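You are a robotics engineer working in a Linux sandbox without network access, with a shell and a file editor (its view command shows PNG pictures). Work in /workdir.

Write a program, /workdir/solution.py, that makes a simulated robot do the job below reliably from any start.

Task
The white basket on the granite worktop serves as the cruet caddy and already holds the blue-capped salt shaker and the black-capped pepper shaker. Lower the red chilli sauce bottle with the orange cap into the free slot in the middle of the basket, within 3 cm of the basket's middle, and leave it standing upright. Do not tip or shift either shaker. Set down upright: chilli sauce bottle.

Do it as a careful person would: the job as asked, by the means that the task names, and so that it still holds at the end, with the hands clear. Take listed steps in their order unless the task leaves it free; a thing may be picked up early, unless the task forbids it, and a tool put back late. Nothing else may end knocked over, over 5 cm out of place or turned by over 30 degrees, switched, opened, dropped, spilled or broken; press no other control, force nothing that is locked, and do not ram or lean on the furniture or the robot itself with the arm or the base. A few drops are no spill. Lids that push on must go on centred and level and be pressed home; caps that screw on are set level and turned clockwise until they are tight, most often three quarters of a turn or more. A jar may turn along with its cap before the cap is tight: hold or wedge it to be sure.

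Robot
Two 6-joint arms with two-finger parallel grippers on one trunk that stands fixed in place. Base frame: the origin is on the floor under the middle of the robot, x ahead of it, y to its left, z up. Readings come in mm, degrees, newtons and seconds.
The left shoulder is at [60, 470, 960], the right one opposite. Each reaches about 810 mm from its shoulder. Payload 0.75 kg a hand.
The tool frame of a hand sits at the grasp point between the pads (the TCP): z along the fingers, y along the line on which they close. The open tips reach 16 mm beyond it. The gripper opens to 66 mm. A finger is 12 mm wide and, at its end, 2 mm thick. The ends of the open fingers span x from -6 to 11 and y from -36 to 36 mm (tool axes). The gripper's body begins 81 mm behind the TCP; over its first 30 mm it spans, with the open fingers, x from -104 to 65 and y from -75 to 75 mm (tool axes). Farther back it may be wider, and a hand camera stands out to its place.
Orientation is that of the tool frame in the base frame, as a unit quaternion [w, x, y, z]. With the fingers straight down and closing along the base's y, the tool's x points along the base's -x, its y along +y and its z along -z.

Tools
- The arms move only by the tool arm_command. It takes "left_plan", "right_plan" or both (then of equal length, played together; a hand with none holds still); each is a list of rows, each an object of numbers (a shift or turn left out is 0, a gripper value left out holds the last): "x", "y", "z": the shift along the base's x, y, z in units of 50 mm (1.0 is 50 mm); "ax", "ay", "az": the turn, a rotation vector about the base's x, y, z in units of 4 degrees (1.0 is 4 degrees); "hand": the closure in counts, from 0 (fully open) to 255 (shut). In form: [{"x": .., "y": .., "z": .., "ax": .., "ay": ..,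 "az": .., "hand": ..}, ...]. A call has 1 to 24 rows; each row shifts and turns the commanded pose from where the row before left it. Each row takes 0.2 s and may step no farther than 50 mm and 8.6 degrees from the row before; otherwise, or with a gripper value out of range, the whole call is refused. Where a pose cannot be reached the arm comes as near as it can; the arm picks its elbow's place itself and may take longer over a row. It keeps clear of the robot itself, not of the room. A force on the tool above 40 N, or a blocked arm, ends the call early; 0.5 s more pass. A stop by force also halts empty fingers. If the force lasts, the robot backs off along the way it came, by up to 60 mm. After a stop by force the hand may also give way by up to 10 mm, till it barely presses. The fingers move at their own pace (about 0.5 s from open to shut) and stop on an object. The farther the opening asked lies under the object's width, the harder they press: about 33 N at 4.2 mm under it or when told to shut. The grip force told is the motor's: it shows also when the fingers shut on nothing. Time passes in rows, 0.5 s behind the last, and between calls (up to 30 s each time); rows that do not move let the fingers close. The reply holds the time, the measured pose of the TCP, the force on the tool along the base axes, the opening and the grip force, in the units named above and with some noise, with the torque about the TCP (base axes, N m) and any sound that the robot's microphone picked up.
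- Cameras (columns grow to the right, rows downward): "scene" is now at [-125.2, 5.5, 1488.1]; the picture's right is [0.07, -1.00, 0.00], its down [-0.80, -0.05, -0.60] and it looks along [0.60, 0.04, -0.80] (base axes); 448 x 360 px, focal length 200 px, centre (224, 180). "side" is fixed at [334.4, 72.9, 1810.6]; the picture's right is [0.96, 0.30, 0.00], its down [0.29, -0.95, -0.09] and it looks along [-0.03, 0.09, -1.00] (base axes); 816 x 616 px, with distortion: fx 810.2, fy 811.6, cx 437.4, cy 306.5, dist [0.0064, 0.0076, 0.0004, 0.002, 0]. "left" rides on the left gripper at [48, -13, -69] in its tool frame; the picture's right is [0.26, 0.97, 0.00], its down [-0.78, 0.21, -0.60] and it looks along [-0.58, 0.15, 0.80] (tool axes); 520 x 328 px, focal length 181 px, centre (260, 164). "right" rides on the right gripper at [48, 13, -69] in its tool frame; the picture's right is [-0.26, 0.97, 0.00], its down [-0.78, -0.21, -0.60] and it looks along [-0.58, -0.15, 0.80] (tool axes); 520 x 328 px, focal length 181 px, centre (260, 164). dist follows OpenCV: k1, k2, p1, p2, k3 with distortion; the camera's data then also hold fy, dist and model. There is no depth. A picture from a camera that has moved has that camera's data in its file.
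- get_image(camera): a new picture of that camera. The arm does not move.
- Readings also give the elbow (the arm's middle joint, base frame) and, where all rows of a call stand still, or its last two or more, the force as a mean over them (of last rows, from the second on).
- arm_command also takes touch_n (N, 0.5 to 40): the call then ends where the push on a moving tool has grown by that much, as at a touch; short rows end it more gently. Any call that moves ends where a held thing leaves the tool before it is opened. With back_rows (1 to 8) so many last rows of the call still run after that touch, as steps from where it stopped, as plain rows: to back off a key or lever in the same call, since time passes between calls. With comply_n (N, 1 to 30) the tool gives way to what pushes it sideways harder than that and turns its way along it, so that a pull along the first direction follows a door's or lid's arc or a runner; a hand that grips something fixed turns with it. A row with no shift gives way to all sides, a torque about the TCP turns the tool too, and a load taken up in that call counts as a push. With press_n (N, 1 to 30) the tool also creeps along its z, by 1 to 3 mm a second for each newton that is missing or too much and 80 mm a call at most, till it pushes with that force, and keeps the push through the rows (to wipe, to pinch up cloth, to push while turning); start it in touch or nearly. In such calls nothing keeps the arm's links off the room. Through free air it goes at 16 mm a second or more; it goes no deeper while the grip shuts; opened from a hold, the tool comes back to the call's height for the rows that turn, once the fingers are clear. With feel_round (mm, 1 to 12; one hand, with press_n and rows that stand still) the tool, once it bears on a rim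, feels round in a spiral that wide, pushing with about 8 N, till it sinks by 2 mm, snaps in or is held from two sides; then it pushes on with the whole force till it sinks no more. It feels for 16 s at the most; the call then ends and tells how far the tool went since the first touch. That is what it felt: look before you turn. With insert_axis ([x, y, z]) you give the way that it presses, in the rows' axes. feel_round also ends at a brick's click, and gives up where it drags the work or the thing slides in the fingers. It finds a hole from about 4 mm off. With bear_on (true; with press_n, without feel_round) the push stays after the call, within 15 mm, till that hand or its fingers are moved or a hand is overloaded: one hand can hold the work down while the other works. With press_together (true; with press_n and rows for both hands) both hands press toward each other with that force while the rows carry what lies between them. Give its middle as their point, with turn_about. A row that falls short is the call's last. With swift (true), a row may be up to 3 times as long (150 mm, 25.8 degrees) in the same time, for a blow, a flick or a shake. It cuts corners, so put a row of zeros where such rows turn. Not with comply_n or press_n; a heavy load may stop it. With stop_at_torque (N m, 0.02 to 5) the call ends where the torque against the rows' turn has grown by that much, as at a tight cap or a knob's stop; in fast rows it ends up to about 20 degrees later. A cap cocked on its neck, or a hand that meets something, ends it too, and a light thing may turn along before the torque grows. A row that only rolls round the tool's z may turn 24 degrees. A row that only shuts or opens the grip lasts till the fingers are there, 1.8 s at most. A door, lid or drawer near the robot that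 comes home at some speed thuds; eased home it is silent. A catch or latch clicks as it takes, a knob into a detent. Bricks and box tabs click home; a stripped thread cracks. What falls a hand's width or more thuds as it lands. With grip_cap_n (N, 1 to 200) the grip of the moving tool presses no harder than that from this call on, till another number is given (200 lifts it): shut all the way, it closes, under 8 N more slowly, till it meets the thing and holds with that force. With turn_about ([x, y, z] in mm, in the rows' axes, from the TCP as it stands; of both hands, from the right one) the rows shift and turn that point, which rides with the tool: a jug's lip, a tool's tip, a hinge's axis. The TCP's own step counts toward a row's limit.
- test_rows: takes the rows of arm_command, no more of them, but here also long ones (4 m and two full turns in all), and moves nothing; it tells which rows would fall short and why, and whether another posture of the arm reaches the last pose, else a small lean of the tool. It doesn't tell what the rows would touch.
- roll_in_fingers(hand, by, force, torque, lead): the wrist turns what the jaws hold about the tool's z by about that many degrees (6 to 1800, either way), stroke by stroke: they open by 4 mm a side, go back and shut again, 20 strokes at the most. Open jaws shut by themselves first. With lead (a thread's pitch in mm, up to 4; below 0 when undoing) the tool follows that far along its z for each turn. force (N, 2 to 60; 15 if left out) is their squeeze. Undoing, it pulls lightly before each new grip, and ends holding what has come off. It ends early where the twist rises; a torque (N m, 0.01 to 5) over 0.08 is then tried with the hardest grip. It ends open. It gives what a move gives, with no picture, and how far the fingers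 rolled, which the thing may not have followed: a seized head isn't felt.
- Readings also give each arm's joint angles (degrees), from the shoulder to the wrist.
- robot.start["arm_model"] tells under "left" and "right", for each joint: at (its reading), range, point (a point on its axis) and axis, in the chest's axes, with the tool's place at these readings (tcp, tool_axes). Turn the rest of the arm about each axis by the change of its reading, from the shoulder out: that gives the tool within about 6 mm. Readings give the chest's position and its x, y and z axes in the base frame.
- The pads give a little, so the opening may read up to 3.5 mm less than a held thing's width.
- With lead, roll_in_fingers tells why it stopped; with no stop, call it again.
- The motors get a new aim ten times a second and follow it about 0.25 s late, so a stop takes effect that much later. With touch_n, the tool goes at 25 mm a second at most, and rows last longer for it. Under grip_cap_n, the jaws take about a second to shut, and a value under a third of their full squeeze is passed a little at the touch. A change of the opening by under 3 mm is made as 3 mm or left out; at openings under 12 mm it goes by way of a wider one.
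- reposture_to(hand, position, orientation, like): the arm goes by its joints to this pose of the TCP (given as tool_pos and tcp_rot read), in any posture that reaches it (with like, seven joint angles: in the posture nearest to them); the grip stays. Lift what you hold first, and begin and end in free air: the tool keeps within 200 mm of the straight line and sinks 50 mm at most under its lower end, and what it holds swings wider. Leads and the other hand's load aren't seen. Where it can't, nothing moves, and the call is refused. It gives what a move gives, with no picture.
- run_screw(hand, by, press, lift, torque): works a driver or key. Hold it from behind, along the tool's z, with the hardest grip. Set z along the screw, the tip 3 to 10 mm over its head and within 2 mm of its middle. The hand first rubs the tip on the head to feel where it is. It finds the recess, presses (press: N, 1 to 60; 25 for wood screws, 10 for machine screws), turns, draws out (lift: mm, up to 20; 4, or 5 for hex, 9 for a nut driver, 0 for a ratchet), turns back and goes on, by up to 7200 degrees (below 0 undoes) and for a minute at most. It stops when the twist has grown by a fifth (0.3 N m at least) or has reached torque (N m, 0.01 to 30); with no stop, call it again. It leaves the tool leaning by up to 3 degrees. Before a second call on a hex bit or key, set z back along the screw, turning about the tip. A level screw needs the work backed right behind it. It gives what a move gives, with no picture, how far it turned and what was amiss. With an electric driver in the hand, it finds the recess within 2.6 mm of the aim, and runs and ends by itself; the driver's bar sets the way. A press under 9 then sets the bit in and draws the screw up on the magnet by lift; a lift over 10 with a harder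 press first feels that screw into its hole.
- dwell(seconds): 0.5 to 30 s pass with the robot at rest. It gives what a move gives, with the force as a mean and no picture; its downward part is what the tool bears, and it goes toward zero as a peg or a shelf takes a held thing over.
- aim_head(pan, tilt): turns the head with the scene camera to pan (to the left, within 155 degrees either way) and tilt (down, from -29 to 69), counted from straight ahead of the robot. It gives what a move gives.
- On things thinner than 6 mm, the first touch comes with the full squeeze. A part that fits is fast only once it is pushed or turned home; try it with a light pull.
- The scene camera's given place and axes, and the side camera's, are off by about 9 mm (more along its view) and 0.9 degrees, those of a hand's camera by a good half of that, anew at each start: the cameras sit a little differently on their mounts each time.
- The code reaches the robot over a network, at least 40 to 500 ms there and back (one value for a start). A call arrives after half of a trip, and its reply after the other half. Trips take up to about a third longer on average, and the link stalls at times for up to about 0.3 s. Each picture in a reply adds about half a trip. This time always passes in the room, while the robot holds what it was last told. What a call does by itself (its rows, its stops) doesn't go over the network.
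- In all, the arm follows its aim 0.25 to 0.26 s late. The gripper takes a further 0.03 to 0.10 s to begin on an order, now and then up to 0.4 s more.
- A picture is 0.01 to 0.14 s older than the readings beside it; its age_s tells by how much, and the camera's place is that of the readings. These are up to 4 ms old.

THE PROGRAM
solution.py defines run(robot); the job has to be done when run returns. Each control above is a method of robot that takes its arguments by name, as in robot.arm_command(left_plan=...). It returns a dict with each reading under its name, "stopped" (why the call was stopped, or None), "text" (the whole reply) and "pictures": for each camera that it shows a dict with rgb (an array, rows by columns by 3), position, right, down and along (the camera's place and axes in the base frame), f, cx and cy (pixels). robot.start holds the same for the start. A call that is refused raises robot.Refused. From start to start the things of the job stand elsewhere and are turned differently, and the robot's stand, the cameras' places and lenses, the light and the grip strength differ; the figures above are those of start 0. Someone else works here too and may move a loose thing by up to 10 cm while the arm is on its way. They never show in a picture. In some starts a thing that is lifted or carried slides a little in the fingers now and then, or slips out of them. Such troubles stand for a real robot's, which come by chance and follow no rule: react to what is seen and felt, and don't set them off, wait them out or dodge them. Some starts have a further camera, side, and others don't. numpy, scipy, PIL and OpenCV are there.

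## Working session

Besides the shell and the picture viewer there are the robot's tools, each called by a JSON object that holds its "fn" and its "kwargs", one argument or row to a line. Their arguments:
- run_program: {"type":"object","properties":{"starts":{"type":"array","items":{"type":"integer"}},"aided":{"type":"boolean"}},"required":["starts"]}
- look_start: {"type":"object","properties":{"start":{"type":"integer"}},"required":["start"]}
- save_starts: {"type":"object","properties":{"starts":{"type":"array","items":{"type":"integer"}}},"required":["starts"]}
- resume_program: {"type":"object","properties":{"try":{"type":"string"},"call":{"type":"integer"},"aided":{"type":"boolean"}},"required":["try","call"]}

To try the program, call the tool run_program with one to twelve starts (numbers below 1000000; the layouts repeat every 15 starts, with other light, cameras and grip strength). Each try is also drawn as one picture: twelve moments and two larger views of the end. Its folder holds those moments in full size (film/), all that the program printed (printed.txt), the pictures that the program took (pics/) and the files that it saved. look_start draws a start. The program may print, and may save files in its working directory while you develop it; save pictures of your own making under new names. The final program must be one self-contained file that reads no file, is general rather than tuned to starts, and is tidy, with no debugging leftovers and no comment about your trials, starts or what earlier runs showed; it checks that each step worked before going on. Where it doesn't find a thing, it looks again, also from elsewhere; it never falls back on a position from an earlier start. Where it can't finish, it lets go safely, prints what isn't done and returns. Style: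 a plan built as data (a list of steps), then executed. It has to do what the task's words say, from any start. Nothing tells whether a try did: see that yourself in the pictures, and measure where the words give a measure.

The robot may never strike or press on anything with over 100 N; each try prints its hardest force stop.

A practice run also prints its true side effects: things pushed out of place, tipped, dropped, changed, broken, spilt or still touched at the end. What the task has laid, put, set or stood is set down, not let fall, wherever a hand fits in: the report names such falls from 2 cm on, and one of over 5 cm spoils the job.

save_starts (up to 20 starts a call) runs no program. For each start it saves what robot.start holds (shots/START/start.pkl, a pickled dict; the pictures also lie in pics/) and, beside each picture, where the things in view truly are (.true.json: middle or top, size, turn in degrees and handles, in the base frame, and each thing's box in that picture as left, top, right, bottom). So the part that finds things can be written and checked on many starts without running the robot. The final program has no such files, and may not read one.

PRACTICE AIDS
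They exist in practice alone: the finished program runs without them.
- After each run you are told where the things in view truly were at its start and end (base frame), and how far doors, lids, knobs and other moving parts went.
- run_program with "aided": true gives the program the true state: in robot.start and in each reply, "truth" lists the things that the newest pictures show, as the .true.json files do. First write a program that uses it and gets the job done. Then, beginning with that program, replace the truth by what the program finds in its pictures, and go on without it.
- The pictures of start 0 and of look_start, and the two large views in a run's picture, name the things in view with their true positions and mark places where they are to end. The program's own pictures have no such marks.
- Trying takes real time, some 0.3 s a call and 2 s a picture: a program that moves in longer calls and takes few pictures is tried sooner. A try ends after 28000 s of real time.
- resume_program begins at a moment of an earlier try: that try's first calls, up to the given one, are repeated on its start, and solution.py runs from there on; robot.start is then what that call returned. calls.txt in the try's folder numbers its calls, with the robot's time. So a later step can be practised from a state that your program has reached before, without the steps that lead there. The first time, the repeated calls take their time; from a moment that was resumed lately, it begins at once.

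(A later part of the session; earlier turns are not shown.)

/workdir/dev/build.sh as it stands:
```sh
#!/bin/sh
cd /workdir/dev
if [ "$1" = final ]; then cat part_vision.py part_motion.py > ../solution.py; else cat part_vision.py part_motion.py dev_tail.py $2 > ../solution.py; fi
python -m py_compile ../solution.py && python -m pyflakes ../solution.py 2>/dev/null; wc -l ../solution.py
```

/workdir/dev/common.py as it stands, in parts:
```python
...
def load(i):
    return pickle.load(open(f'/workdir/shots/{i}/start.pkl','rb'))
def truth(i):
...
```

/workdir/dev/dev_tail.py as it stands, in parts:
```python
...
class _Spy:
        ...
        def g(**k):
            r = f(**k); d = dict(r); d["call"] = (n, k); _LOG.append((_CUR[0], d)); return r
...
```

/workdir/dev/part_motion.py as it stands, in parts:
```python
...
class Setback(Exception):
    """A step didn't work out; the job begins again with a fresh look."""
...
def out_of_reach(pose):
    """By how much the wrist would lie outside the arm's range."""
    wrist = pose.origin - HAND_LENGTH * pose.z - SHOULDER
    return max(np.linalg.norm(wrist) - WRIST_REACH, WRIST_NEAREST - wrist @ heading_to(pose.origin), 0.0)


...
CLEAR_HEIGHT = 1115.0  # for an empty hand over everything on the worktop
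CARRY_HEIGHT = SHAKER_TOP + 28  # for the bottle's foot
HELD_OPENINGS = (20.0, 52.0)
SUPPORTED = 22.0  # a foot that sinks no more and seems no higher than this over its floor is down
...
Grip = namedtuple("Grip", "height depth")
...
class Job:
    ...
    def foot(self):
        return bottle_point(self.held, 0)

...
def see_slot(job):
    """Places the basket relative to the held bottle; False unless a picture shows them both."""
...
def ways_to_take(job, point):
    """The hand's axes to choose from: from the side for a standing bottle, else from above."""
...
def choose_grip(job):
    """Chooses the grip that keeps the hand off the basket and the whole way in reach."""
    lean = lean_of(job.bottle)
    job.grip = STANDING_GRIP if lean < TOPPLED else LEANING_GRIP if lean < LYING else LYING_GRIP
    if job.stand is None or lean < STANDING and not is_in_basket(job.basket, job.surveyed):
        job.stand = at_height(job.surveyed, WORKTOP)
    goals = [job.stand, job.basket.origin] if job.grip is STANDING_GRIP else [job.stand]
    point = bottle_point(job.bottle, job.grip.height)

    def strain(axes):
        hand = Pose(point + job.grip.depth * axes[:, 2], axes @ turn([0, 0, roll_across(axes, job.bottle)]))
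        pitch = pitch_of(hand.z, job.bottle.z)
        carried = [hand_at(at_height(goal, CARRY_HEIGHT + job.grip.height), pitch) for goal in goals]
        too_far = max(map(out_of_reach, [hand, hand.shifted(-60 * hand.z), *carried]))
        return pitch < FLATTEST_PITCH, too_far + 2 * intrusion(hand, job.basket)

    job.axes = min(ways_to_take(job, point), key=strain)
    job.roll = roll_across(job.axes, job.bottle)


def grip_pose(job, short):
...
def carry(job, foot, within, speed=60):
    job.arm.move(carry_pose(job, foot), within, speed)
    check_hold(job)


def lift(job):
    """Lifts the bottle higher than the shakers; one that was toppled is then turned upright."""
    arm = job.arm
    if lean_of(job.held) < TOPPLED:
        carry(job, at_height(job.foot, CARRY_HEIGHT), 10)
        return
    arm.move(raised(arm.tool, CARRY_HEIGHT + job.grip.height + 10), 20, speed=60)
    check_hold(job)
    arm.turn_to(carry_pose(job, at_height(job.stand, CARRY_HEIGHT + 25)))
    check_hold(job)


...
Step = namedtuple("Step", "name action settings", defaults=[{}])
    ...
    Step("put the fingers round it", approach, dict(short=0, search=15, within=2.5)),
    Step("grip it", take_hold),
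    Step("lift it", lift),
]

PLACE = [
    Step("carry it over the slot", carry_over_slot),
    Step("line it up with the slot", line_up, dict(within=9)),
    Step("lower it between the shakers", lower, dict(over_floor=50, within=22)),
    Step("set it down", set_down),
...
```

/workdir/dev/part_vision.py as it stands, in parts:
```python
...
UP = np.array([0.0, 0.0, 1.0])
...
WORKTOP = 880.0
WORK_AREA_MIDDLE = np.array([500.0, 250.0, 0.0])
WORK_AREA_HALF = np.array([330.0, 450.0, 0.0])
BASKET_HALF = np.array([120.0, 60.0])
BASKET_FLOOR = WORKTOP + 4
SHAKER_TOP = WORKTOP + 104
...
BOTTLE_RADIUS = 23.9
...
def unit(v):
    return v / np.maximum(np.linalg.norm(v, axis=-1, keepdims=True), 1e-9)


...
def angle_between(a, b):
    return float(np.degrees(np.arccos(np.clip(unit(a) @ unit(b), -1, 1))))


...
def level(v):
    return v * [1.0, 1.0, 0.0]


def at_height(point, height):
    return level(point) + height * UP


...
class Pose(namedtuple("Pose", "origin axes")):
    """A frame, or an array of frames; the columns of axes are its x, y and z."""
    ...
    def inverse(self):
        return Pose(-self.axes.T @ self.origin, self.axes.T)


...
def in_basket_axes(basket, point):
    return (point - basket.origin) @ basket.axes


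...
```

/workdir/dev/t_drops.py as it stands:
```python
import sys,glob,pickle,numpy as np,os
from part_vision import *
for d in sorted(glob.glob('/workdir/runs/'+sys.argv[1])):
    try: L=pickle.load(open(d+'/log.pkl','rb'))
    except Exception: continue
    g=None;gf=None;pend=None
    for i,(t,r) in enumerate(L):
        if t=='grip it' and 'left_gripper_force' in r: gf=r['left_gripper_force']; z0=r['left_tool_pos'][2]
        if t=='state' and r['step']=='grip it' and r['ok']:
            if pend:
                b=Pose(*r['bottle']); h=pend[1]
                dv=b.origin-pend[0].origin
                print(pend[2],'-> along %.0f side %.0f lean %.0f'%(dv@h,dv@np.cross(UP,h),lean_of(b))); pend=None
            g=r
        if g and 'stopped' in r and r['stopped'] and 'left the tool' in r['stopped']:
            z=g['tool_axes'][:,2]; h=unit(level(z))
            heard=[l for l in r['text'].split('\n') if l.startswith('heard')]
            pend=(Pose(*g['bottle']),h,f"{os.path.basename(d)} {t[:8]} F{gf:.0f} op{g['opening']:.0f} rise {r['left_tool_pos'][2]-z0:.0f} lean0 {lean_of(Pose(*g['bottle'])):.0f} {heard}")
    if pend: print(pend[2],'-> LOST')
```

{"fn": "run_program", "kwargs": {
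  "starts": [134,135,136,146,147,137,105,121]
}}

```text
start 134: the program ran to its end; ended at 64 s after 39 calls; force stops 0; side effects: none; picture: runs/015_start134/film.png
truly, at the start (base frame, mm): chilli sauce bottle middle [336.0, 210.0, 964.0], turned -83.0 degrees; white basket top [528.0, 145.0, 884.0], turned -90.0 degrees; salt shaker middle [528.0, 220.0, 932.0], turned -90.0 degrees; pepper shaker middle [528.0, 70.0, 932.0], turned -90.0 degrees; lid middle [336.0, 210.0, 1043.0], turned -83.0 degrees; pepper flip cap middle [526.0, 70.0, 982.0], turned to -0.0 degrees (shut 0.0, open 125.0); salt flip cap middle [526.0, 220.0, 982.0], turned to -0.0 degrees (shut 0.0, open 125.0); white basket middle [528.0, 145.0, 925.0], turned -90.0 degrees; lid middle [745.0, 445.0, 1102.0], turned -95.0 degrees; oats jar middle [745.0, 445.0, 996.0], turned -95.0 degrees
truly, at the end (base frame, mm): chilli sauce bottle middle [529.0, 144.0, 968.0], turned -70.0 degrees; white basket top [528.0, 145.0, 884.0], turned -90.0 degrees; salt shaker middle [528.0, 220.0, 932.0], turned -90.0 degrees; pepper shaker middle [528.0, 70.0, 932.0], turned -90.0 degrees; yellow plate middle [480.0, -470.0, 895.0], turned -90.0 degrees; salt flip cap middle [526.0, 220.0, 982.0], turned to -0.0 degrees (shut 0.0, open 125.0); lemon reamer middle [480.0, -665.0, 915.0], turned -90.0 degrees; lid middle [529.0, 144.0, 1047.0], turned -70.0 degrees; tap spout middle [668.0, -289.0, 968.0], turned to 0.0 degrees (shut -25.0, open 20.0); steel scourer middle [375.0, -735.0, 896.0], turned -90.0 degrees; tap lever middle [740.0, -380.0, 997.0], turned to -0.0 degrees (shut 0.0, open 28.0); white basket middle [528.0, 145.0, 925.0], turned -90.0 degrees
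truly, parts that move: pepper flip cap turns from 0 (shut) to 125 (open) degrees: -0 at the start, -0 to -0 on the way, -0 at the end; salt flip cap turns from 0 (shut) to 125 (open) degrees: -0 at the start, -0 to -0 on the way, -0 at the end; tap spout turns from -25 (shut) to 20 (open) degrees: 0 at the start, 0 to 0 on the way, 0 at the end; tap lever turns from 0 (shut) to 28 (open) degrees: -0 at the start, -0 to -0 on the way, -0 at the end
The bottle stands upright between the shakers, 2 mm from the basket's middle.

start 135: the program ran to its end; ended at 62 s after 38 calls; force stops 0; side effects: none; picture: runs/015_start135/film.png
truly, at the start (base frame, mm): chilli sauce bottle middle [303.0, 102.0, 964.0], turned 86.0 degrees; white basket top [546.0, 195.0, 884.0], turned -90.0 degrees; salt shaker middle [546.0, 270.0, 932.0], turned -90.0 degrees; pepper shaker middle [546.0, 120.0, 932.0], turned -90.0 degrees; yellow plate middle [480.0, -420.0, 895.0], turned -90.0 degrees; lemon reamer middle [480.0, -615.0, 915.0], turned -90.0 degrees; lid middle [303.0, 102.0, 1043.0], turned 86.0 degrees; steel scourer middle [375.0, -685.0, 896.0], turned -90.0 degrees; salt flip cap middle [544.0, 270.0, 982.0], turned to -0.0 degrees (shut 0.0, open 125.0); pepper flip cap middle [544.0, 120.0, 982.0], turned to -0.0 degrees (shut 0.0, open 125.0); yellow cup middle [420.0, -795.0, 905.0], turned -90.0 degrees; plate stand middle [720.0, -520.0, 948.0], turned -90.0 degrees; patterned plate middle [754.0, -520.0, 1003.0], turned -90.0 degrees; tap spout middle [668.0, -239.0, 968.0], turned to 0.0 degrees (shut -25.0, open 20.0); white basket middle [546.0, 195.0, 925.0], turned -90.0 degrees; tap lever middle [740.0, -330.0, 997.0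], turned to -0.0 degrees (shut 0.0, open 28.0)
truly, at the end (base frame, mm): chilli sauce bottle middle [548.0, 195.0, 968.0], turned 114.0 degrees; white basket top [546.0, 195.0, 884.0], turned -90.0 degrees; salt shaker middle [546.0, 270.0, 932.0], turned -90.0 degrees; pepper shaker middle [546.0, 120.0, 932.0], turned -90.0 degrees; yellow plate middle [480.0, -420.0, 895.0], turned -90.0 degrees; lemon reamer middle [480.0, -615.0, 915.0], turned -90.0 degrees; steel scourer middle [375.0, -685.0, 896.0], turned -90.0 degrees; salt flip cap middle [544.0, 270.0, 982.0], turned to -0.0 degrees (shut 0.0, open 125.0); lid middle [548.0, 195.0, 1047.0], turned 114.0 degrees; yellow cup middle [420.0, -795.0, 905.0], turned -90.0 degrees; plate stand middle [720.0, -520.0, 948.0], turned -90.0 degrees; patterned plate middle [754.0, -520.0, 1003.0], turned -90.0 degrees; tap spout middle [668.0, -239.0, 968.0], turned to 0.0 degrees (shut -25.0, open 20.0); tap lever middle [740.0, -330.0, 997.0], turned to -0.0 degrees (shut 0.0, open 28.0); white basket middle [546.0, 195.0, 925.0], turned -90.0 degrees; pepper flip cap middle [544.0, 120.0, 982.0], turned to -0.0 degrees (shut 0.0, open 125.0)
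truly, parts that move: salt flip cap turns from 0 (shut) to 125 (open) degrees: -0 at the start, -0 to -0 on the way, -0 at the end; pepper flip cap turns from 0 (shut) to 125 (open) degrees: -0 at the start, -0 to -0 on the way, -0 at the end; tap spout turns from -25 (shut) to 20 (open) degrees: 0 at the start, 0 to 0 on the way, 0 at the end; tap lever turns from 0 (shut) to 28 (open) degrees: -0 at the start, -0 to -0 on the way, -0 at the end
The bottle stands upright between the shakers, 2 mm from the basket's middle.

start 136: the program ran to its end; ended at 65 s after 47 calls; force stops 0; side effects: none; picture: runs/015_start136/film.png
truly, at the start (base frame, mm): chilli sauce bottle middle [392.0, 198.0, 964.0], turned 59.0 degrees; white basket top [563.0, 145.0, 884.0], turned -90.0 degrees; salt shaker middle [563.0, 220.0, 932.0], turned -90.0 degrees; pepper shaker middle [563.0, 70.0, 932.0], turned -90.0 degrees; yellow plate middle [530.0, -470.0, 895.0], turned -90.0 degrees; lid middle [392.0, 198.0, 1043.0], turned 59.0 degrees; lemon reamer middle [530.0, -665.0, 915.0], turned -90.0 degrees; steel scourer middle [425.0, -735.0, 896.0], turned -90.0 degrees; salt flip cap middle [561.0, 220.0, 982.0], turned to -0.0 degrees (shut 0.0, open 125.0); tap spout middle [718.0, -289.0, 968.0], turned to 0.0 degrees (shut -25.0, open 20.0); white basket middle [563.0, 145.0, 925.0], turned -90.0 degrees; yellow cup middle [470.0, -845.0, 905.0], turned -90.0 degrees; tap lever middle [790.0, -380.0, 997.0], turned to -0.0 degrees (shut 0.0, open 28.0); plate stand middle [770.0, -570.0, 948.0], turned -90.0 degrees; pepper flip cap middle [561.0, 70.0, 982.0], turned to -0.0 degrees (shut 0.0, open 125.0); patterned plate middle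 [804.0, -570.0, 1003.0], turned -90.0 degrees
truly, at the end (base frame, mm): chilli sauce bottle middle [561.0, 146.0, 968.0], turned 63.0 degrees; white basket top [563.0, 145.0, 884.0], turned -90.0 degrees; salt shaker middle [563.0, 220.0, 932.0], turned -90.0 degrees; pepper shaker middle [563.0, 70.0, 932.0], turned -90.0 degrees; yellow plate middle [530.0, -470.0, 895.0], turned -90.0 degrees; lemon reamer middle [530.0, -665.0, 915.0], turned -90.0 degrees; steel scourer middle [425.0, -735.0, 896.0], turned -90.0 degrees; salt flip cap middle [561.0, 220.0, 982.0], turned to -0.0 degrees (shut 0.0, open 125.0); tap spout middle [718.0, -289.0, 968.0], turned to 0.0 degrees (shut -25.0, open 20.0); lid middle [561.0, 146.0, 1047.0], turned 63.0 degrees; yellow cup middle [470.0, -845.0, 905.0], turned -90.0 degrees; tap lever middle [790.0, -380.0, 997.0], turned to -0.0 degrees (shut 0.0, open 28.0); plate stand middle [770.0, -570.0, 948.0], turned -90.0 degrees; patterned plate middle [804.0, -570.0, 1003.0], turned -90.0 degrees; white basket middle [563.0, 145.0, 925.0], turned -90.0 degrees
truly, parts that move: salt flip cap turns from 0 (shut) to 125 (open) degrees: -0 at the start, -0 to -0 on the way, -0 at the end; tap spout turns from -25 (shut) to 20 (open) degrees: 0 at the start, 0 to 0 on the way, 0 at the end; tap lever turns from 0 (shut) to 28 (open) degrees: -0 at the start, -0 to -0 on the way, -0 at the end; pepper flip cap turns from 0 (shut) to 125 (open) degrees: -0 at the start, -0 to -0 on the way, -0 at the end
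The bottle stands upright between the shakers, 2 mm from the basket's middle.

start 146: the program ran to its end; ended at 65 s after 41 calls; force stops 0; side effects: none; picture: runs/015_start146/film.png
truly, at the start (base frame, mm): chilli sauce bottle middle [495.0, 64.0, 964.0], turned 66.0 degrees; white basket top [639.0, 221.0, 884.0], turned -90.0 degrees; salt shaker middle [639.0, 296.0, 932.0], turned -90.0 degrees; pepper shaker middle [639.0, 146.0, 932.0], turned -90.0 degrees; lid middle [495.0, 64.0, 1043.0], turned 66.0 degrees; pepper flip cap middle [637.0, 146.0, 982.0], turned to -0.0 degrees (shut 0.0, open 125.0); salt flip cap middle [637.0, 296.0, 982.0], turned to -0.0 degrees (shut 0.0, open 125.0); white basket middle [639.0, 221.0, 925.0], turned -90.0 degrees
truly, at the end (base frame, mm): chilli sauce bottle middle [640.0, 224.0, 968.0], turned 88.0 degrees; white basket top [639.0, 221.0, 884.0], turned -90.0 degrees; salt shaker middle [639.0, 296.0, 932.0], turned -90.0 degrees; pepper shaker middle [639.0, 146.0, 932.0], turned -90.0 degrees; yellow plate middle [480.0, -470.0, 895.0], turned -90.0 degrees; lemon reamer middle [480.0, -665.0, 915.0], turned -90.0 degrees; tap spout middle [668.0, -289.0, 968.0], turned to 0.0 degrees (shut -25.0, open 20.0); steel scourer middle [375.0, -735.0, 896.0], turned -90.0 degrees; salt flip cap middle [637.0, 296.0, 982.0], turned to -0.0 degrees (shut 0.0, open 125.0); lid middle [640.0, 224.0, 1047.0], turned 88.0 degrees; tap lever middle [740.0, -380.0, 997.0], turned to -0.0 degrees (shut 0.0, open 28.0)
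truly, parts that move: pepper flip cap turns from 0 (shut) to 125 (open) degrees: -0 at the start, -0 to -0 on the way, -0 at the end; salt flip cap turns from 0 (shut) to 125 (open) degrees: -0 at the start, -0 to -0 on the way, -0 at the end; tap spout turns from -25 (shut) to 20 (open) degrees: 0 at the start, 0 to 0 on the way, 0 at the end; tap lever turns from 0 (shut) to 28 (open) degrees: -0 at the start, -0 to -0 on the way, -0 at the end; left window catch slides from 0 (shut) to 12 (open) mm: -0 at the start, -0 to -0 on the way, -0 at the end; left sliding window slides from 0 (shut) to 380 (open) mm: 0 at the start, 0 to 0 on the way, 0 at the end
The bottle stands upright between the shakers, 4 mm from the basket's middle.

start 147: the program ran to its end; ended at 151 s after 131 calls; force stops 1, the hardest at 40 N; side effects: chilli sauce bottle tipped; chilli sauce bottle was dropped, not set down; picture: runs/015_start147/film.png
truly, at the start (base frame, mm): chilli sauce bottle middle [292.0, 236.0, 964.0], turned -67.0 degrees; white basket top [539.0, 245.0, 884.0], turned -90.0 degrees; salt shaker middle [539.0, 320.0, 932.0], turned -90.0 degrees; pepper shaker middle [539.0, 170.0, 932.0], turned -90.0 degrees; lemon reamer middle [480.0, -565.0, 915.0], turned -90.0 degrees; yellow plate middle [480.0, -370.0, 895.0], turned -90.0 degrees; lid middle [292.0, 236.0, 1043.0], turned -67.0 degrees; steel scourer middle [375.0, -635.0, 896.0], turned -90.0 degrees; salt flip cap middle [537.0, 320.0, 982.0], turned to -0.0 degrees (shut 0.0, open 125.0); yellow cup middle [420.0, -745.0, 905.0], turned -90.0 degrees; plate stand middle [720.0, -470.0, 948.0], turned -90.0 degrees; white basket middle [539.0, 245.0, 925.0],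 turned -90.0 degrees; patterned plate middle [754.0, -470.0, 1003.0], turned -90.0 degrees; pepper flip cap middle [537.0, 170.0, 982.0], turned to -0.0 degrees (shut 0.0, open 125.0); vinegar bottle middle [565.0, -815.0, 1004.0], turned -110.0 degrees; tap lever middle [740.0, -280.0, 997.0], turned to -0.0 degrees (shut 0.0, open 28.0)
truly, at the end (base frame, mm): white basket top [539.0, 245.0, 884.0], turned -90.0 degrees; salt shaker middle [539.0, 320.0, 932.0], turned -90.0 degrees; pepper shaker middle [539.0, 170.0, 932.0], turned -90.0 degrees; lemon reamer middle [480.0, -565.0, 915.0], turned -90.0 degrees; yellow plate middle [480.0, -370.0, 895.0], turned -90.0 degrees; steel scourer middle [375.0, -635.0, 896.0], turned -90.0 degrees; salt flip cap middle [537.0, 320.0, 982.0], turned to -0.0 degrees (shut 0.0, open 125.0); yellow cup middle [420.0, -745.0, 905.0], turned -90.0 degrees; plate stand middle [720.0, -470.0, 948.0], turned -90.0 degrees; patterned plate middle [754.0, -470.0, 1003.0], turned -90.0 degrees; pepper flip cap middle [537.0, 170.0, 982.0], turned to -0.0 degrees (shut 0.0, open 125.0); white basket middle [539.0, 245.0, 925.0], turned -90.0 degrees; vinegar bottle middle [565.0, -815.0, 1004.0], turned -110.0 degrees; tap lever middle [740.0, -280.0, 997.0], turned to -0.0 degrees (shut 0.0, open 28.0); tap spout middle [668.0, -189.0, 968.0], turned to 0.0 degrees (shut -25.0, open 20.0); dish liquid bottle middle [505.0, -865.0, 996.0], turned -110.0 degrees
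truly, parts that move: salt flip cap turns from 0 (shut) to 125 (open) degrees: -0 at the start, -0 to -0 on the way, -0 at the end; pepper flip cap turns from 0 (shut) to 125 (open) degrees: -0 at the start, -0 to -0 on the way, -0 at the end; tap lever turns from 0 (shut) to 28 (open) degrees: -0 at the start, -0 to -0 on the way, -0 at the end; tap spout turns from -25 (shut) to 20 (open) degrees: 0 at the start, 0 to 0 on the way, 0 at the end; washer water tap turns from 0 (shut) to 90 (open) degrees: 0 at the start, 0 to 0 on the way, 0 at the end
Couldn't lift it: stopped in row 8 (left hand): the held thing left the tool; the commanded pose is now the measured one.
Couldn't lift it: stopped in row 10 (left hand): the held thing left the tool; the commanded pose is now the measured one.
Couldn't find the bottle and the basket: the bottle and the basket with its shakers aren't both to be seen.
Couldn't find the bottle and the basket: the bottle and the basket with its shakers aren't both to be seen.
Couldn't come close to it: stopped in row 8 (left hand): the force on the tool passed its limit at 40 N (the readings are from after the stop); the commanded pose is now the measured one.
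Couldn't find the bottle and the basket: the bottle and the basket with its shakers aren't both to be seen.
Couldn't find the bottle and the basket: the bottle and the basket with its shakers aren't both to be seen.
Couldn't find the bottle and the basket: the bottle and the basket with its shakers aren't both to be seen.
Couldn't find the bottle and the basket: the bottle and the basket with its shakers aren't both to be seen.
Couldn't look at the bottle closely: the bottle isn't as the far view has shown it.
Not done: the bottle isn't known to stand upright in the middle of the basket.

start 137: the program ran to its end; ended at 47 s after 36 calls; force stops 0; side effects: none; picture: runs/015_start137/film.png
truly, at the start (base frame, mm): chilli sauce bottle middle [292.0, 188.0, 964.0], turned -12.0 degrees; white basket top [462.0, 195.0, 884.0], turned -90.0 degrees; salt shaker middle [462.0, 270.0, 932.0], turned -90.0 degrees; pepper shaker middle [462.0, 120.0, 932.0], turned -90.0 degrees; yellow plate middle [480.0, -420.0, 895.0], turned -90.0 degrees; lemon reamer middle [480.0, -615.0, 915.0], turned -90.0 degrees; lid middle [292.0, 188.0, 1043.0], turned -12.0 degrees; salt flip cap middle [460.0, 270.0, 982.0], turned to -0.0 degrees (shut 0.0, open 125.0); steel scourer middle [375.0, -685.0, 896.0], turned -90.0 degrees; white basket middle [462.0, 195.0, 925.0], turned -90.0 degrees; pepper flip cap middle [460.0, 120.0, 982.0], turned to -0.0 degrees (shut 0.0, open 125.0); yellow cup middle [420.0, -795.0, 905.0], turned -90.0 degrees; plate stand middle [720.0, -520.0, 948.0], turned -90.0 degrees; patterned plate middle [754.0, -520.0, 1003.0], turned -90.0 degrees; tap spout middle [668.0, -239.0, 968.0], turned to 0.0 degrees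 (shut -25.0, open 20.0); tap lever middle [740.0, -330.0, 997.0], turned to -0.0 degrees (shut 0.0, open 28.0)
truly, at the end (base frame, mm): chilli sauce bottle middle [465.0, 194.0, 968.0], turned 3.0 degrees; white basket top [462.0, 195.0, 884.0], turned -90.0 degrees; salt shaker middle [462.0, 270.0, 932.0], turned -90.0 degrees; pepper shaker middle [462.0, 120.0, 932.0], turned -90.0 degrees; yellow plate middle [480.0, -420.0, 895.0], turned -90.0 degrees; lemon reamer middle [480.0, -615.0, 915.0], turned -90.0 degrees; steel scourer middle [375.0, -685.0, 896.0], turned -90.0 degrees; salt flip cap middle [460.0, 270.0, 982.0], turned to -0.0 degrees (shut 0.0, open 125.0); lid middle [465.0, 194.0, 1047.0], turned 3.0 degrees; yellow cup middle [420.0, -795.0, 905.0], turned -90.0 degrees; plate stand middle [720.0, -520.0, 948.0], turned -90.0 degrees; patterned plate middle [754.0, -520.0, 1003.0], turned -90.0 degrees; tap spout middle [668.0, -239.0, 968.0], turned to 0.0 degrees (shut -25.0, open 20.0); tap lever middle [740.0, -330.0, 997.0], turned to -0.0 degrees (shut 0.0, open 28.0); white basket middle [462.0, 195.0, 925.0], turned -90.0 degrees; pepper flip cap middle [460.0, 120.0, 982.0], turned to -0.0 degrees (shut 0.0, open 125.0)
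truly, parts that move: salt flip cap turns from 0 (shut) to 125 (open) degrees: -0 at the start, -0 to -0 on the way, -0 at the end; pepper flip cap turns from 0 (shut) to 125 (open) degrees: -0 at the start, -0 to -0 on the way, -0 at the end; tap spout turns from -25 (shut) to 20 (open) degrees: 0 at the start, 0 to 0 on the way, 0 at the end; tap lever turns from 0 (shut) to 28 (open) degrees: -0 at the start, -0 to -0 on the way, -0 at the end
The bottle stands upright between the shakers, 2 mm from the basket's middle.

start 105: the program ran to its end; ended at 57 s after 43 calls; force stops 0; side effects: none; picture: runs/015_start105/film.png
truly, at the start (base frame, mm): chilli sauce bottle middle [303.0, 102.0, 964.0], turned 86.0 degrees; white basket top [546.0, 195.0, 884.0], turned -90.0 degrees; salt shaker middle [546.0, 270.0, 932.0], turned -90.0 degrees; pepper shaker middle [546.0, 120.0, 932.0], turned -90.0 degrees; yellow plate middle [480.0, -420.0, 895.0], turned -90.0 degrees; lemon reamer middle [480.0, -615.0, 915.0], turned -90.0 degrees; steel scourer middle [375.0, -685.0, 896.0], turned -90.0 degrees; lid middle [303.0, 102.0, 1043.0], turned 86.0 degrees; salt flip cap middle [544.0, 270.0, 982.0], turned to -0.0 degrees (shut 0.0, open 125.0); yellow cup middle [420.0, -795.0, 905.0], turned -90.0 degrees; plate stand middle [720.0, -520.0, 948.0], turned -90.0 degrees; patterned plate middle [754.0, -520.0, 1003.0], turned -90.0 degrees; tap spout middle [668.0, -239.0, 968.0], turned to 0.0 degrees (shut -25.0, open 20.0); pepper flip cap middle [544.0, 120.0, 982.0], turned to -0.0 degrees (shut 0.0, open 125.0); tap lever middle [740.0, -330.0, 997.0], turned to -0.0 degrees (shut 0.0, open 28.0); white basket middle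 [546.0, 195.0, 925.0], turned -90.0 degrees
truly, at the end (base frame, mm): chilli sauce bottle middle [540.0, 194.0, 968.0], turned 113.0 degrees; white basket top [546.0, 195.0, 884.0], turned -90.0 degrees; salt shaker middle [546.0, 270.0, 932.0], turned -90.0 degrees; pepper shaker middle [546.0, 120.0, 932.0], turned -90.0 degrees; yellow plate middle [480.0, -420.0, 895.0], turned -90.0 degrees; lemon reamer middle [480.0, -615.0, 915.0], turned -90.0 degrees; steel scourer middle [375.0, -685.0, 896.0], turned -90.0 degrees; salt flip cap middle [544.0, 270.0, 982.0], turned to -0.0 degrees (shut 0.0, open 125.0); lid middle [540.0, 194.0, 1047.0], turned 113.0 degrees; yellow cup middle [420.0, -795.0, 905.0], turned -90.0 degrees; plate stand middle [720.0, -520.0, 948.0], turned -90.0 degrees; patterned plate middle [754.0, -520.0, 1003.0], turned -90.0 degrees; tap spout middle [668.0, -239.0, 968.0], turned to 0.0 degrees (shut -25.0, open 20.0); tap lever middle [740.0, -330.0, 997.0], turned to -0.0 degrees (shut 0.0, open 28.0); white basket middle [546.0, 195.0, 925.0], turned -90.0 degrees; pepper flip cap middle [544.0, 120.0, 982.0], turned to -0.0 degrees (shut 0.0, open 125.0)
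truly, parts that move: salt flip cap turns from 0 (shut) to 125 (open) degrees: -0 at the start, -0 to -0 on the way, -0 at the end; tap spout turns from -25 (shut) to 20 (open) degrees: 0 at the start, 0 to 0 on the way, 0 at the end; pepper flip cap turns from 0 (shut) to 125 (open) degrees: -0 at the start, -0 to -0 on the way, -0 at the end; tap lever turns from 0 (shut) to 28 (open) degrees: -0 at the start, -0 to -0 on the way, -0 at the end
The bottle stands upright between the shakers, 12 mm from the basket's middle.

start 121: the program ran to its end; ended at 50 s after 38 calls; force stops 0; side effects: none; picture: runs/015_start121/film.png
truly, at the start (base frame, mm): chilli sauce bottle middle [392.0, 198.0, 964.0], turned 59.0 degrees; white basket top [563.0, 145.0, 884.0], turned -90.0 degrees; salt shaker middle [563.0, 220.0, 932.0], turned -90.0 degrees; pepper shaker middle [563.0, 70.0, 932.0], turned -90.0 degrees; lid middle [392.0, 198.0, 1043.0], turned 59.0 degrees; yellow plate middle [530.0, -470.0, 895.0], turned -90.0 degrees; lemon reamer middle [530.0, -665.0, 915.0], turned -90.0 degrees; steel scourer middle [425.0, -735.0, 896.0], turned -90.0 degrees; salt flip cap middle [561.0, 220.0, 982.0], turned to -0.0 degrees (shut 0.0, open 125.0); pepper flip cap middle [561.0, 70.0, 982.0], turned to -0.0 degrees (shut 0.0, open 125.0); white basket middle [563.0, 145.0, 925.0], turned -90.0 degrees; tap spout middle [718.0, -289.0, 968.0], turned to 0.0 degrees (shut -25.0, open 20.0); yellow cup middle [470.0, -845.0, 905.0], turned -90.0 degrees; tap lever middle [790.0, -380.0, 997.0], turned to -0.0 degrees (shut 0.0, open 28.0); plate stand middle [770.0, -570.0, 948.0], turned -90.0 degrees; patterned plate middle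 [804.0, -570.0, 1003.0], turned -90.0 degrees
truly, at the end (base frame, mm): chilli sauce bottle middle [563.0, 145.0, 968.0], turned 65.0 degrees; white basket top [563.0, 145.0, 884.0], turned -90.0 degrees; salt shaker middle [563.0, 220.0, 932.0], turned -90.0 degrees; pepper shaker middle [563.0, 70.0, 932.0], turned -90.0 degrees; yellow plate middle [530.0, -470.0, 895.0], turned -90.0 degrees; lemon reamer middle [530.0, -665.0, 915.0], turned -90.0 degrees; steel scourer middle [425.0, -735.0, 896.0], turned -90.0 degrees; tap spout middle [718.0, -289.0, 968.0], turned to 0.0 degrees (shut -25.0, open 20.0); salt flip cap middle [561.0, 220.0, 982.0], turned to -0.0 degrees (shut 0.0, open 125.0); lid middle [563.0, 145.0, 1047.0], turned 65.0 degrees; yellow cup middle [470.0, -845.0, 905.0], turned -90.0 degrees; tap lever middle [790.0, -380.0, 997.0], turned to -0.0 degrees (shut 0.0, open 28.0); plate stand middle [770.0, -570.0, 948.0], turned -90.0 degrees; patterned plate middle [804.0, -570.0, 1003.0], turned -90.0 degrees
truly, parts that move: salt flip cap turns from 0 (shut) to 125 (open) degrees: -0 at the start, -0 to -0 on the way, -0 at the end; pepper flip cap turns from 0 (shut) to 125 (open) degrees: -0 at the start, -0 to -0 on the way, -0 at the end; tap spout turns from -25 (shut) to 20 (open) degrees: 0 at the start, 0 to 0 on the way, 0 at the end; tap lever turns from 0 (shut) to 28 (open) degrees: -0 at the start, -0 to -0 on the way, -0 at the end
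The bottle stands upright between the shakers, 3 mm from the basket's middle.
```

```bash
cd /workdir/dev; python show2.py 015_start147 | cut -c1-190; python t_drops.py '015*'
```

```text
===== 015_start147
clear the view ok  t   3 op 66 foot None lean None q567 [0, 65, 0]
find the bottl ok  t   4 op 66 foot [302, 217, 880] lean 0 q567 [0, 65, 0] r1.80 r1.78 r1.41 r1.21
   grip 158.0 pitch [0.53, -0.55, -0.64] roll 0 basket [548, 223]
look at the bo ok  t   7 op 66 foot [295, 233, 880] lean 0 q567 [0, 57, 0] c1.73
come close to  ok  t   9 op 66 foot [292, 233, 880] lean 0 q567 [0, 37, -3] c1.73
put the finger ok  t  13 op 66 foot [291, 233, 880] lean 0 q567 [0, 26, -2] c1.65
grip it        ok  t  14 op 27 foot [291, 233, 880] lean 0 q567 [0, 25, -2] inh [2, 0, -8] c1.64
      rows 12 [  1.  -1. 132.] -> [298, 227, 1128] F [1, 1, 1] stopped in row 8 (left hand): the held thing left the tool; 
lift it        BAD t  17 op  0 foot [291, 236, 972] lean 1 q567 [0, 46, -2] inh [2, 0, -8]
let go         ok  t  19 op 66 foot [291, 233, 880] lean 0 q567 [0, 46, -2]
clear the view ok  t  22 op 66 foot [291, 233, 880] lean 0 q567 [-3, 66, 1]
find the bottl ok  t  23 op 66 foot [306, 209, 880] lean 0 q567 [-2, 66, 1] r1.78 r1.60 r1.48 r1.23
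   grip 158.0 pitch [0.52, -0.56, -0.64] roll 0 basket [549, 223]
look at the bo ok  t  26 op 66 foot [298, 225, 880] lean 0 q567 [-2, 59, 2] c1.72
come close to  ok  t  28 op 66 foot [296, 224, 880] lean 0 q567 [0, 35, -2] c1.68
put the finger ok  t  32 op 66 foot [294, 224, 880] lean 0 q567 [-1, 25, 0] c1.65
grip it        ok  t  33 op 27 foot [296, 225, 880] lean 0 q567 [-2, 25, 0] inh [2, 0, -8] c1.61
      rows 12 [  1.  -1. 132.] -> [304, 217, 1161] F [2, -3, 6] stopped in row 10 (left hand): the held thing left the tool;
lift it        BAD t  37 op  0 foot [298, 223, 1005] lean 0 q567 [0, 50, -2] inh [2, 0, -8]
let go         ok  t  39 op 66 foot [294, 224, 880] lean 0 q567 [0, 50, -2]
clear the view ok  t  42 op 66 foot [294, 224, 880] lean 0 q567 [-2, 65, 1]
find the bottl BAD t  51 op 66 foot [294, 224, 880] lean 0 q567 [-1, 97, 0] r0.66 r0.79 r0.00 r0.00 r0.66 r1.12 r0.00 r0.00 r0.58 r0.85 r0.77 r0.00 r0.67 r0.82 r0.00 r0.00
clear the view ok  t  54 op 66 foot [294, 224, 880] lean 0 q567 [-4, 66, 4]
find the bottl BAD t  64 op 66 foot [294, 224, 880] lean 0 q567 [-1, 96, 0] r0.64 r0.82 r0.00 r0.00 r0.67 r0.89 r0.00 r0.00 r0.61 r0.90 r0.78 r0.00 r0.69 r0.83 r0.00 r0.00
clear the view ok  t  67 op 66 foot [294, 224, 880] lean 0 q567 [-4, 66, 3]
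find the bottl ok  t  70 op 66 foot [935, 773, 908] lean 51 q567 [-4, 66, 3] r0.62 r0.75 r0.00 r0.00 r0.68 r1.07 r0.00 r0.00
   grip 161.0 pitch [0.6, 0.02, -0.8] roll 118 basket [553, 227]
look at the bo ok  t  76 op 66 foot [946, 744, 886] lean 51 q567 [12, 66, -126] c1.35
      rows 23 [190.  71. -82.] -> [633, 643, 1113] F [17, 6, 15] stopped in row 8 (left hand): the force on the tool passed i
come close to  BAD t  78 op 66 foot [946, 744, 886] lean 51 q567 [12, 69, -132]
clear the view ok  t  83 op 66 foot [946, 744, 886] lean 51 q567 [0, 66, -2]
find the bottl BAD t  93 op 66 foot [946, 744, 886] lean 51 q567 [-2, 96, 0] r0.68 r0.83 r0.00 r0.00 r0.68 r0.80 r0.00 r0.00 r0.67 r0.91 r0.79 r0.00 r0.70 r0.78 r0.00 r0.00
clear the view ok  t  96 op 66 foot [946, 744, 886] lean 51 q567 [-4, 66, 4]
find the bottl BAD t 106 op 66 foot [946, 744, 886] lean 51 q567 [-1, 96, -1] r0.70 r0.80 r0.00 r0.00 r0.66 r0.83 r0.00 r0.00 r0.63 r0.89 r0.78 r0.00 r0.71 r0.87 r0.00 r0.00
clear the view ok  t 109 op 66 foot [946, 744, 886] lean 51 q567 [-5, 66, 4]
find the bottl BAD t 119 op 66 foot [946, 744, 886] lean 51 q567 [-1, 96, -1] r0.62 r1.22 r0.00 r0.00 r0.70 r0.81 r0.00 r0.00 r0.65 r0.96 r0.76 r0.00 r0.66 r0.97 r0.00 r0.00
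clear the view ok  t 122 op 66 foot [946, 744, 886] lean 51 q567 [-5, 66, 4]
find the bottl BAD t 132 op 66 foot [946, 744, 886] lean 51 q567 [-2, 96, 0] r0.67 r0.89 r0.79 r0.00 r0.65 r0.82 r0.00 r0.00 r0.61 r0.93 r0.80 r0.00 r0.68 r0.78 r0.00 r0.00
clear the view ok  t 134 op 66 foot [946, 744, 886] lean 51 q567 [-4, 66, 3]
find the bottl ok  t 139 op 66 foot [931, 777, 905] lean 62 q567 [-4, 66, 3] r0.63 r0.75 r0.00 r0.00 r0.65 r1.14 r0.00 r0.00 r0.64 r0.88 r1.20 r0.00
   grip 161.0 pitch [0.6, 0.09, -0.8] roll 125 basket [542, 219]
look at the bo BAD t 144 op 66 foot [931, 777, 905] lean 62 q567 [4, 65, -128] c1.29
clear the view ok  t 151 op 66 foot [931, 777, 905] lean 62 q567 [0, 66, -2]
015_start147 lift it F34 op27 rise 92 lean0 0 [] -> along 9 side -2 lean 0
015_start147 lift it F33 op27 rise 125 lean0 0 [] -> LOST
```

View /workdir/runs/015_start147/film.png

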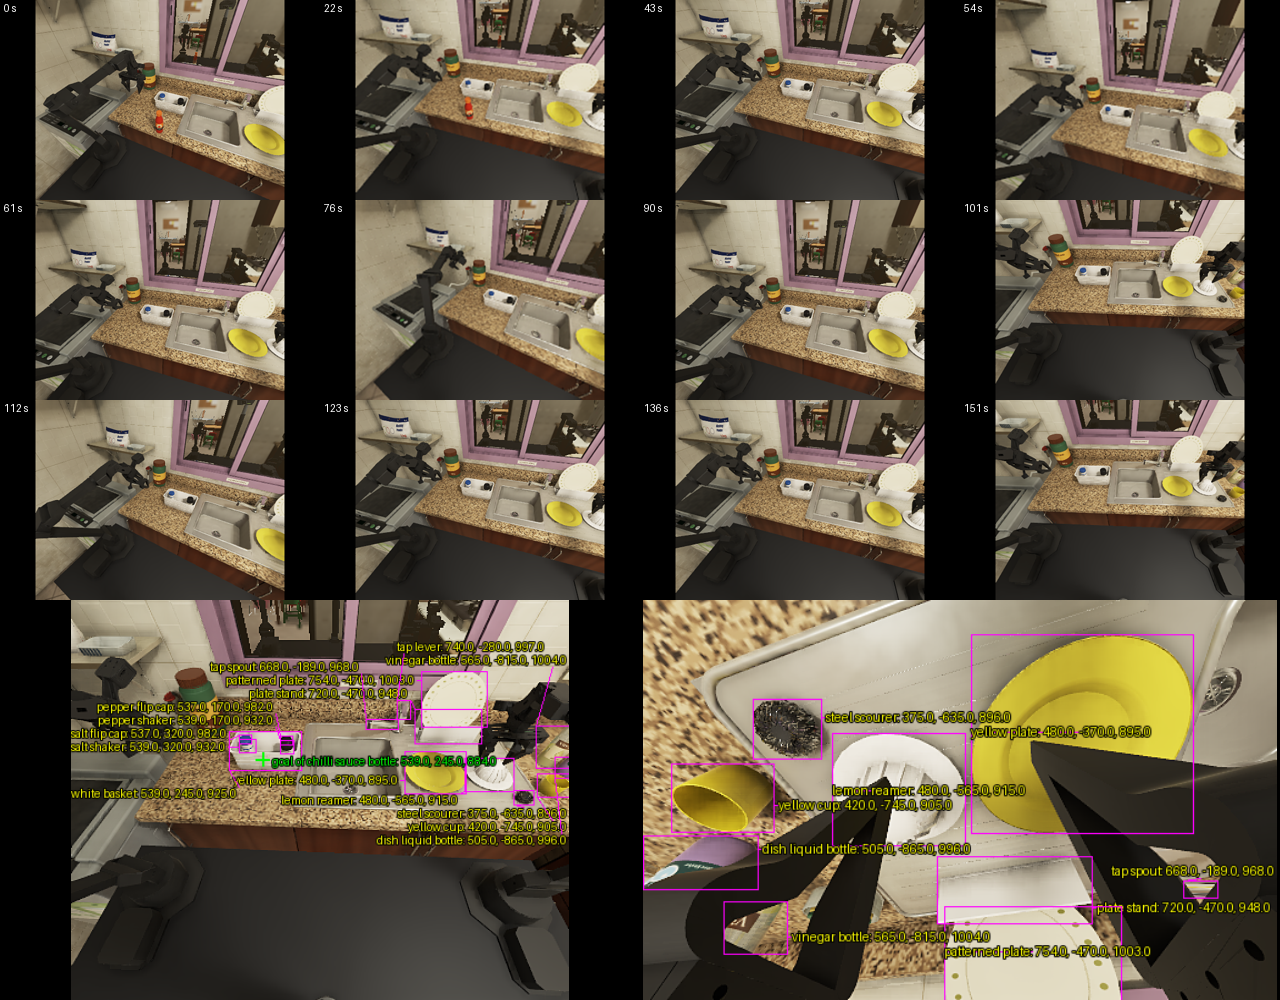

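```bash
cd /workdir/dev; python - <<'E'
import glob,pickle,numpy as np,os
from part_vision import *
rows=[]
for d in sorted(glob.glob('/workdir/runs/0*')):
    try: L=pickle.load(open(d+'/log.pkl','rb'))
    except Exception: continue
    gf=0
    for t,r in L:
        if t=='grip it' and 'left_gripper_force' in r: gf=r['left_gripper_force']
        if t=='state' and r['step']=='grip it' and r['ok'] and r['in_hand']:
            p=Pose(*r['in_hand']); q=p.inverse().origin  # tcp in bottle frame
            h=q[2]+85; 
            zb=p.inverse().axes[:,2]; hd=unit(level(zb)); depth=q@hd
            if h>135: rows.append((round(r['opening'],1),round(h),round(depth),round(gf),round(angle_between(zb,UP)-90),os.path.basename(d)))
rows.sort()
import collections
a=np.array([r[:5] for r in rows],float)
for lo,hi in((0,26),(26,26.5),(26.5,27),(27,28),(28,30),(30,40)):
    m=(a[:,0]>=lo)&(a[:,0]<hi); print(lo,hi,m.sum(),'h',a[m,1].mean().round(1),a[m,1].std().round(1),'depth',a[m,2].mean().round(1),a[m,2].std().round(1),'F',a[m,3].mean().round(1))
print(rows[-8:])
E
```

```text
0 26 1 h 153.0 0.0 depth 6.0 0.0 F 22.0
26 26.5 26 h 155.6 1.4 depth 7.8 1.2 F 28.7
26.5 27 24 h 154.5 1.8 depth 7.2 1.3 F 29.0
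27 28 22 h 153.4 1.3 depth 6.4 1.5 F 28.9
28 30 15 h 153.1 1.3 depth 4.0 1.3 F 27.3
30 40 7 h 150.1 1.6 depth 2.4 1.0 F 29.6
[(29.4, 153, 3, 26, 45, '006_start104'), (30.4, 151, 3, 33, 45, '005_start102'), (30.7, 150, 3, 32, 46, '005_start102'), (31.1, 152, 1, 26, 44, '005_start103'), (31.7, 149, 2, 32, 45, '005_start102'), (31.9, 150, 3, 22, 46, '006_start107'), (31.9, 152, 1, 29, 45, '005_start100'), (32.2, 147, 4, 33, 46, '006_start105')]
```

```bash
cd /workdir/dev; cp part_motion.py old_motion_015.py; python - <<'E'
s=open('part_motion.py').read()
s=s.replace('''CARRY_HEIGHT = SHAKER_TOP + 28  # for the bottle's foot
''','''CARRY_HEIGHT = SHAKER_TOP + 28  # for the bottle's foot, over the basket
LOW_CARRY_HEIGHT = WORKTOP + 35  # and over the bare worktop
BEFORE_SLOT = BASKET_HALF[1] + 75  # from the basket's middle to where the bottle is raised over the rim
''')
s=s.replace('''def lift(job):
    """Lifts''','''def lift_off(job):
    carry(job, at_height(job.foot, max(job.foot[2], LOW_CARRY_HEIGHT)), 12)


def carry_before_slot(job):
    """Carries the bottle low to the middle of the basket's long side, if the way there is seen to be free."""
    if not see_slot(job):
        return
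    across = in_basket_axes(job.basket, job.foot)[1]
    if abs(across) > BASKET_HALF[1] + 2 * BOTTLE_RADIUS:
        place = job.basket.origin + np.copysign(BEFORE_SLOT, across) * job.basket.axes[:, 1]
        carry(job, at_height(place, LOW_CARRY_HEIGHT), 15)
        job.stand = place


def lift(job):
    """Lifts''')
s=s.replace('''    Step("grip it", take_hold),
    Step("lift it", lift),
]

PLACE = [
''','''    Step("grip it", take_hold),
]

PLACE = [
    Step("lift it off", lift_off),
    Step("carry it up to the basket", carry_before_slot),
    Step("lift it over the rim", lift),
''')
s=s.replace('''    job.axes = min(ways_to_take(job, point), key=strain)
''','''    job.axes = min(ways_to_take(job, point), key=strain)
    if out_of_reach(Pose(point, job.axes)) > 45:
        raise Setback("the bottle is out of reach")
''')
open('part_motion.py','w').write(s)
v=open('part_vision.py').read()
v=v.replace('''WORK_AREA_MIDDLE = np.array([500.0, 250.0, 0.0])
WORK_AREA_HALF = np.array([330.0, 450.0, 0.0])
''','''WORK_AREA_MIDDLE = np.array([480.0, 190.0, 0.0])
WORK_AREA_HALF = np.array([310.0, 390.0, 0.0])
''')
open('part_vision.py','w').write(v)
t=open('t_drops.py').read()
t=t.replace("pend=(Pose(*g['bottle']),h,","nx=[q for u,q in L[i:] if u=='state'][0]; hb=Pose(*nx['bottle'])\n            pend=(hb,h,")
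open('t_drops.py','w').write(t)
E
python t_drops.py '01[1-5]*'; python - <<'E'
from common import *
T=truth(0); print(T['lid'], T['chilli sauce bottle'])
E
cat > x_pad.py <<'E'

STANDING_GRIP = Grip(161.0, 0.0)
E
./build.sh dev x_pad.py
```

```text
011_start119 lift it F28 op26 rise 128 lean0 1 ['heard: thud'] -> along 7 side -11 lean 1
011_start119 lift it F28 op26 rise 96 lean0 1 [] -> along 5 side 2 lean 1
012_start123 lift it F22 op26 rise 103 lean0 1 [] -> along 14 side 10 lean 1
012_start133 lift it F26 op26 rise 64 lean0 1 [] -> along -3 side -3 lean 1
012_start133 lift it F26 op27 rise 114 lean0 1 [] -> along 13 side 7 lean 0
013_start121 lift it F29 op27 rise 112 lean0 1 ['heard: thud'] -> along 16 side -107 lean 92
013_start121 lift it F29 op46 rise 111 lean0 92 ['heard: thud, thud, thud'] -> LOST
015_start147 lift it F34 op27 rise 92 lean0 0 [] -> along 9 side -3 lean 0
015_start147 lift it F33 op27 rise 125 lean0 0 [] -> LOST
{'name': 'lid', 'centre': [303.0, 102.0, 1043.0], 'size': [32.0, 32.0, 16.0], 'yaw': 86.0, 'tilt': 0, 'foot_top_z': [1035.0, 1051.0], 'box': [0, 0, 37, 57]} {'name': 'chilli sauce bottle', 'centre': [303.0, 102.0, 964.0], 'size': [48.0, 48.0, 168.0], 'yaw': 86.0, 'tilt': 0, 'foot_top_z': [880.0, 1048.0], 'box': [1, 0, 150, 59]}
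1130 ../solution.py
```

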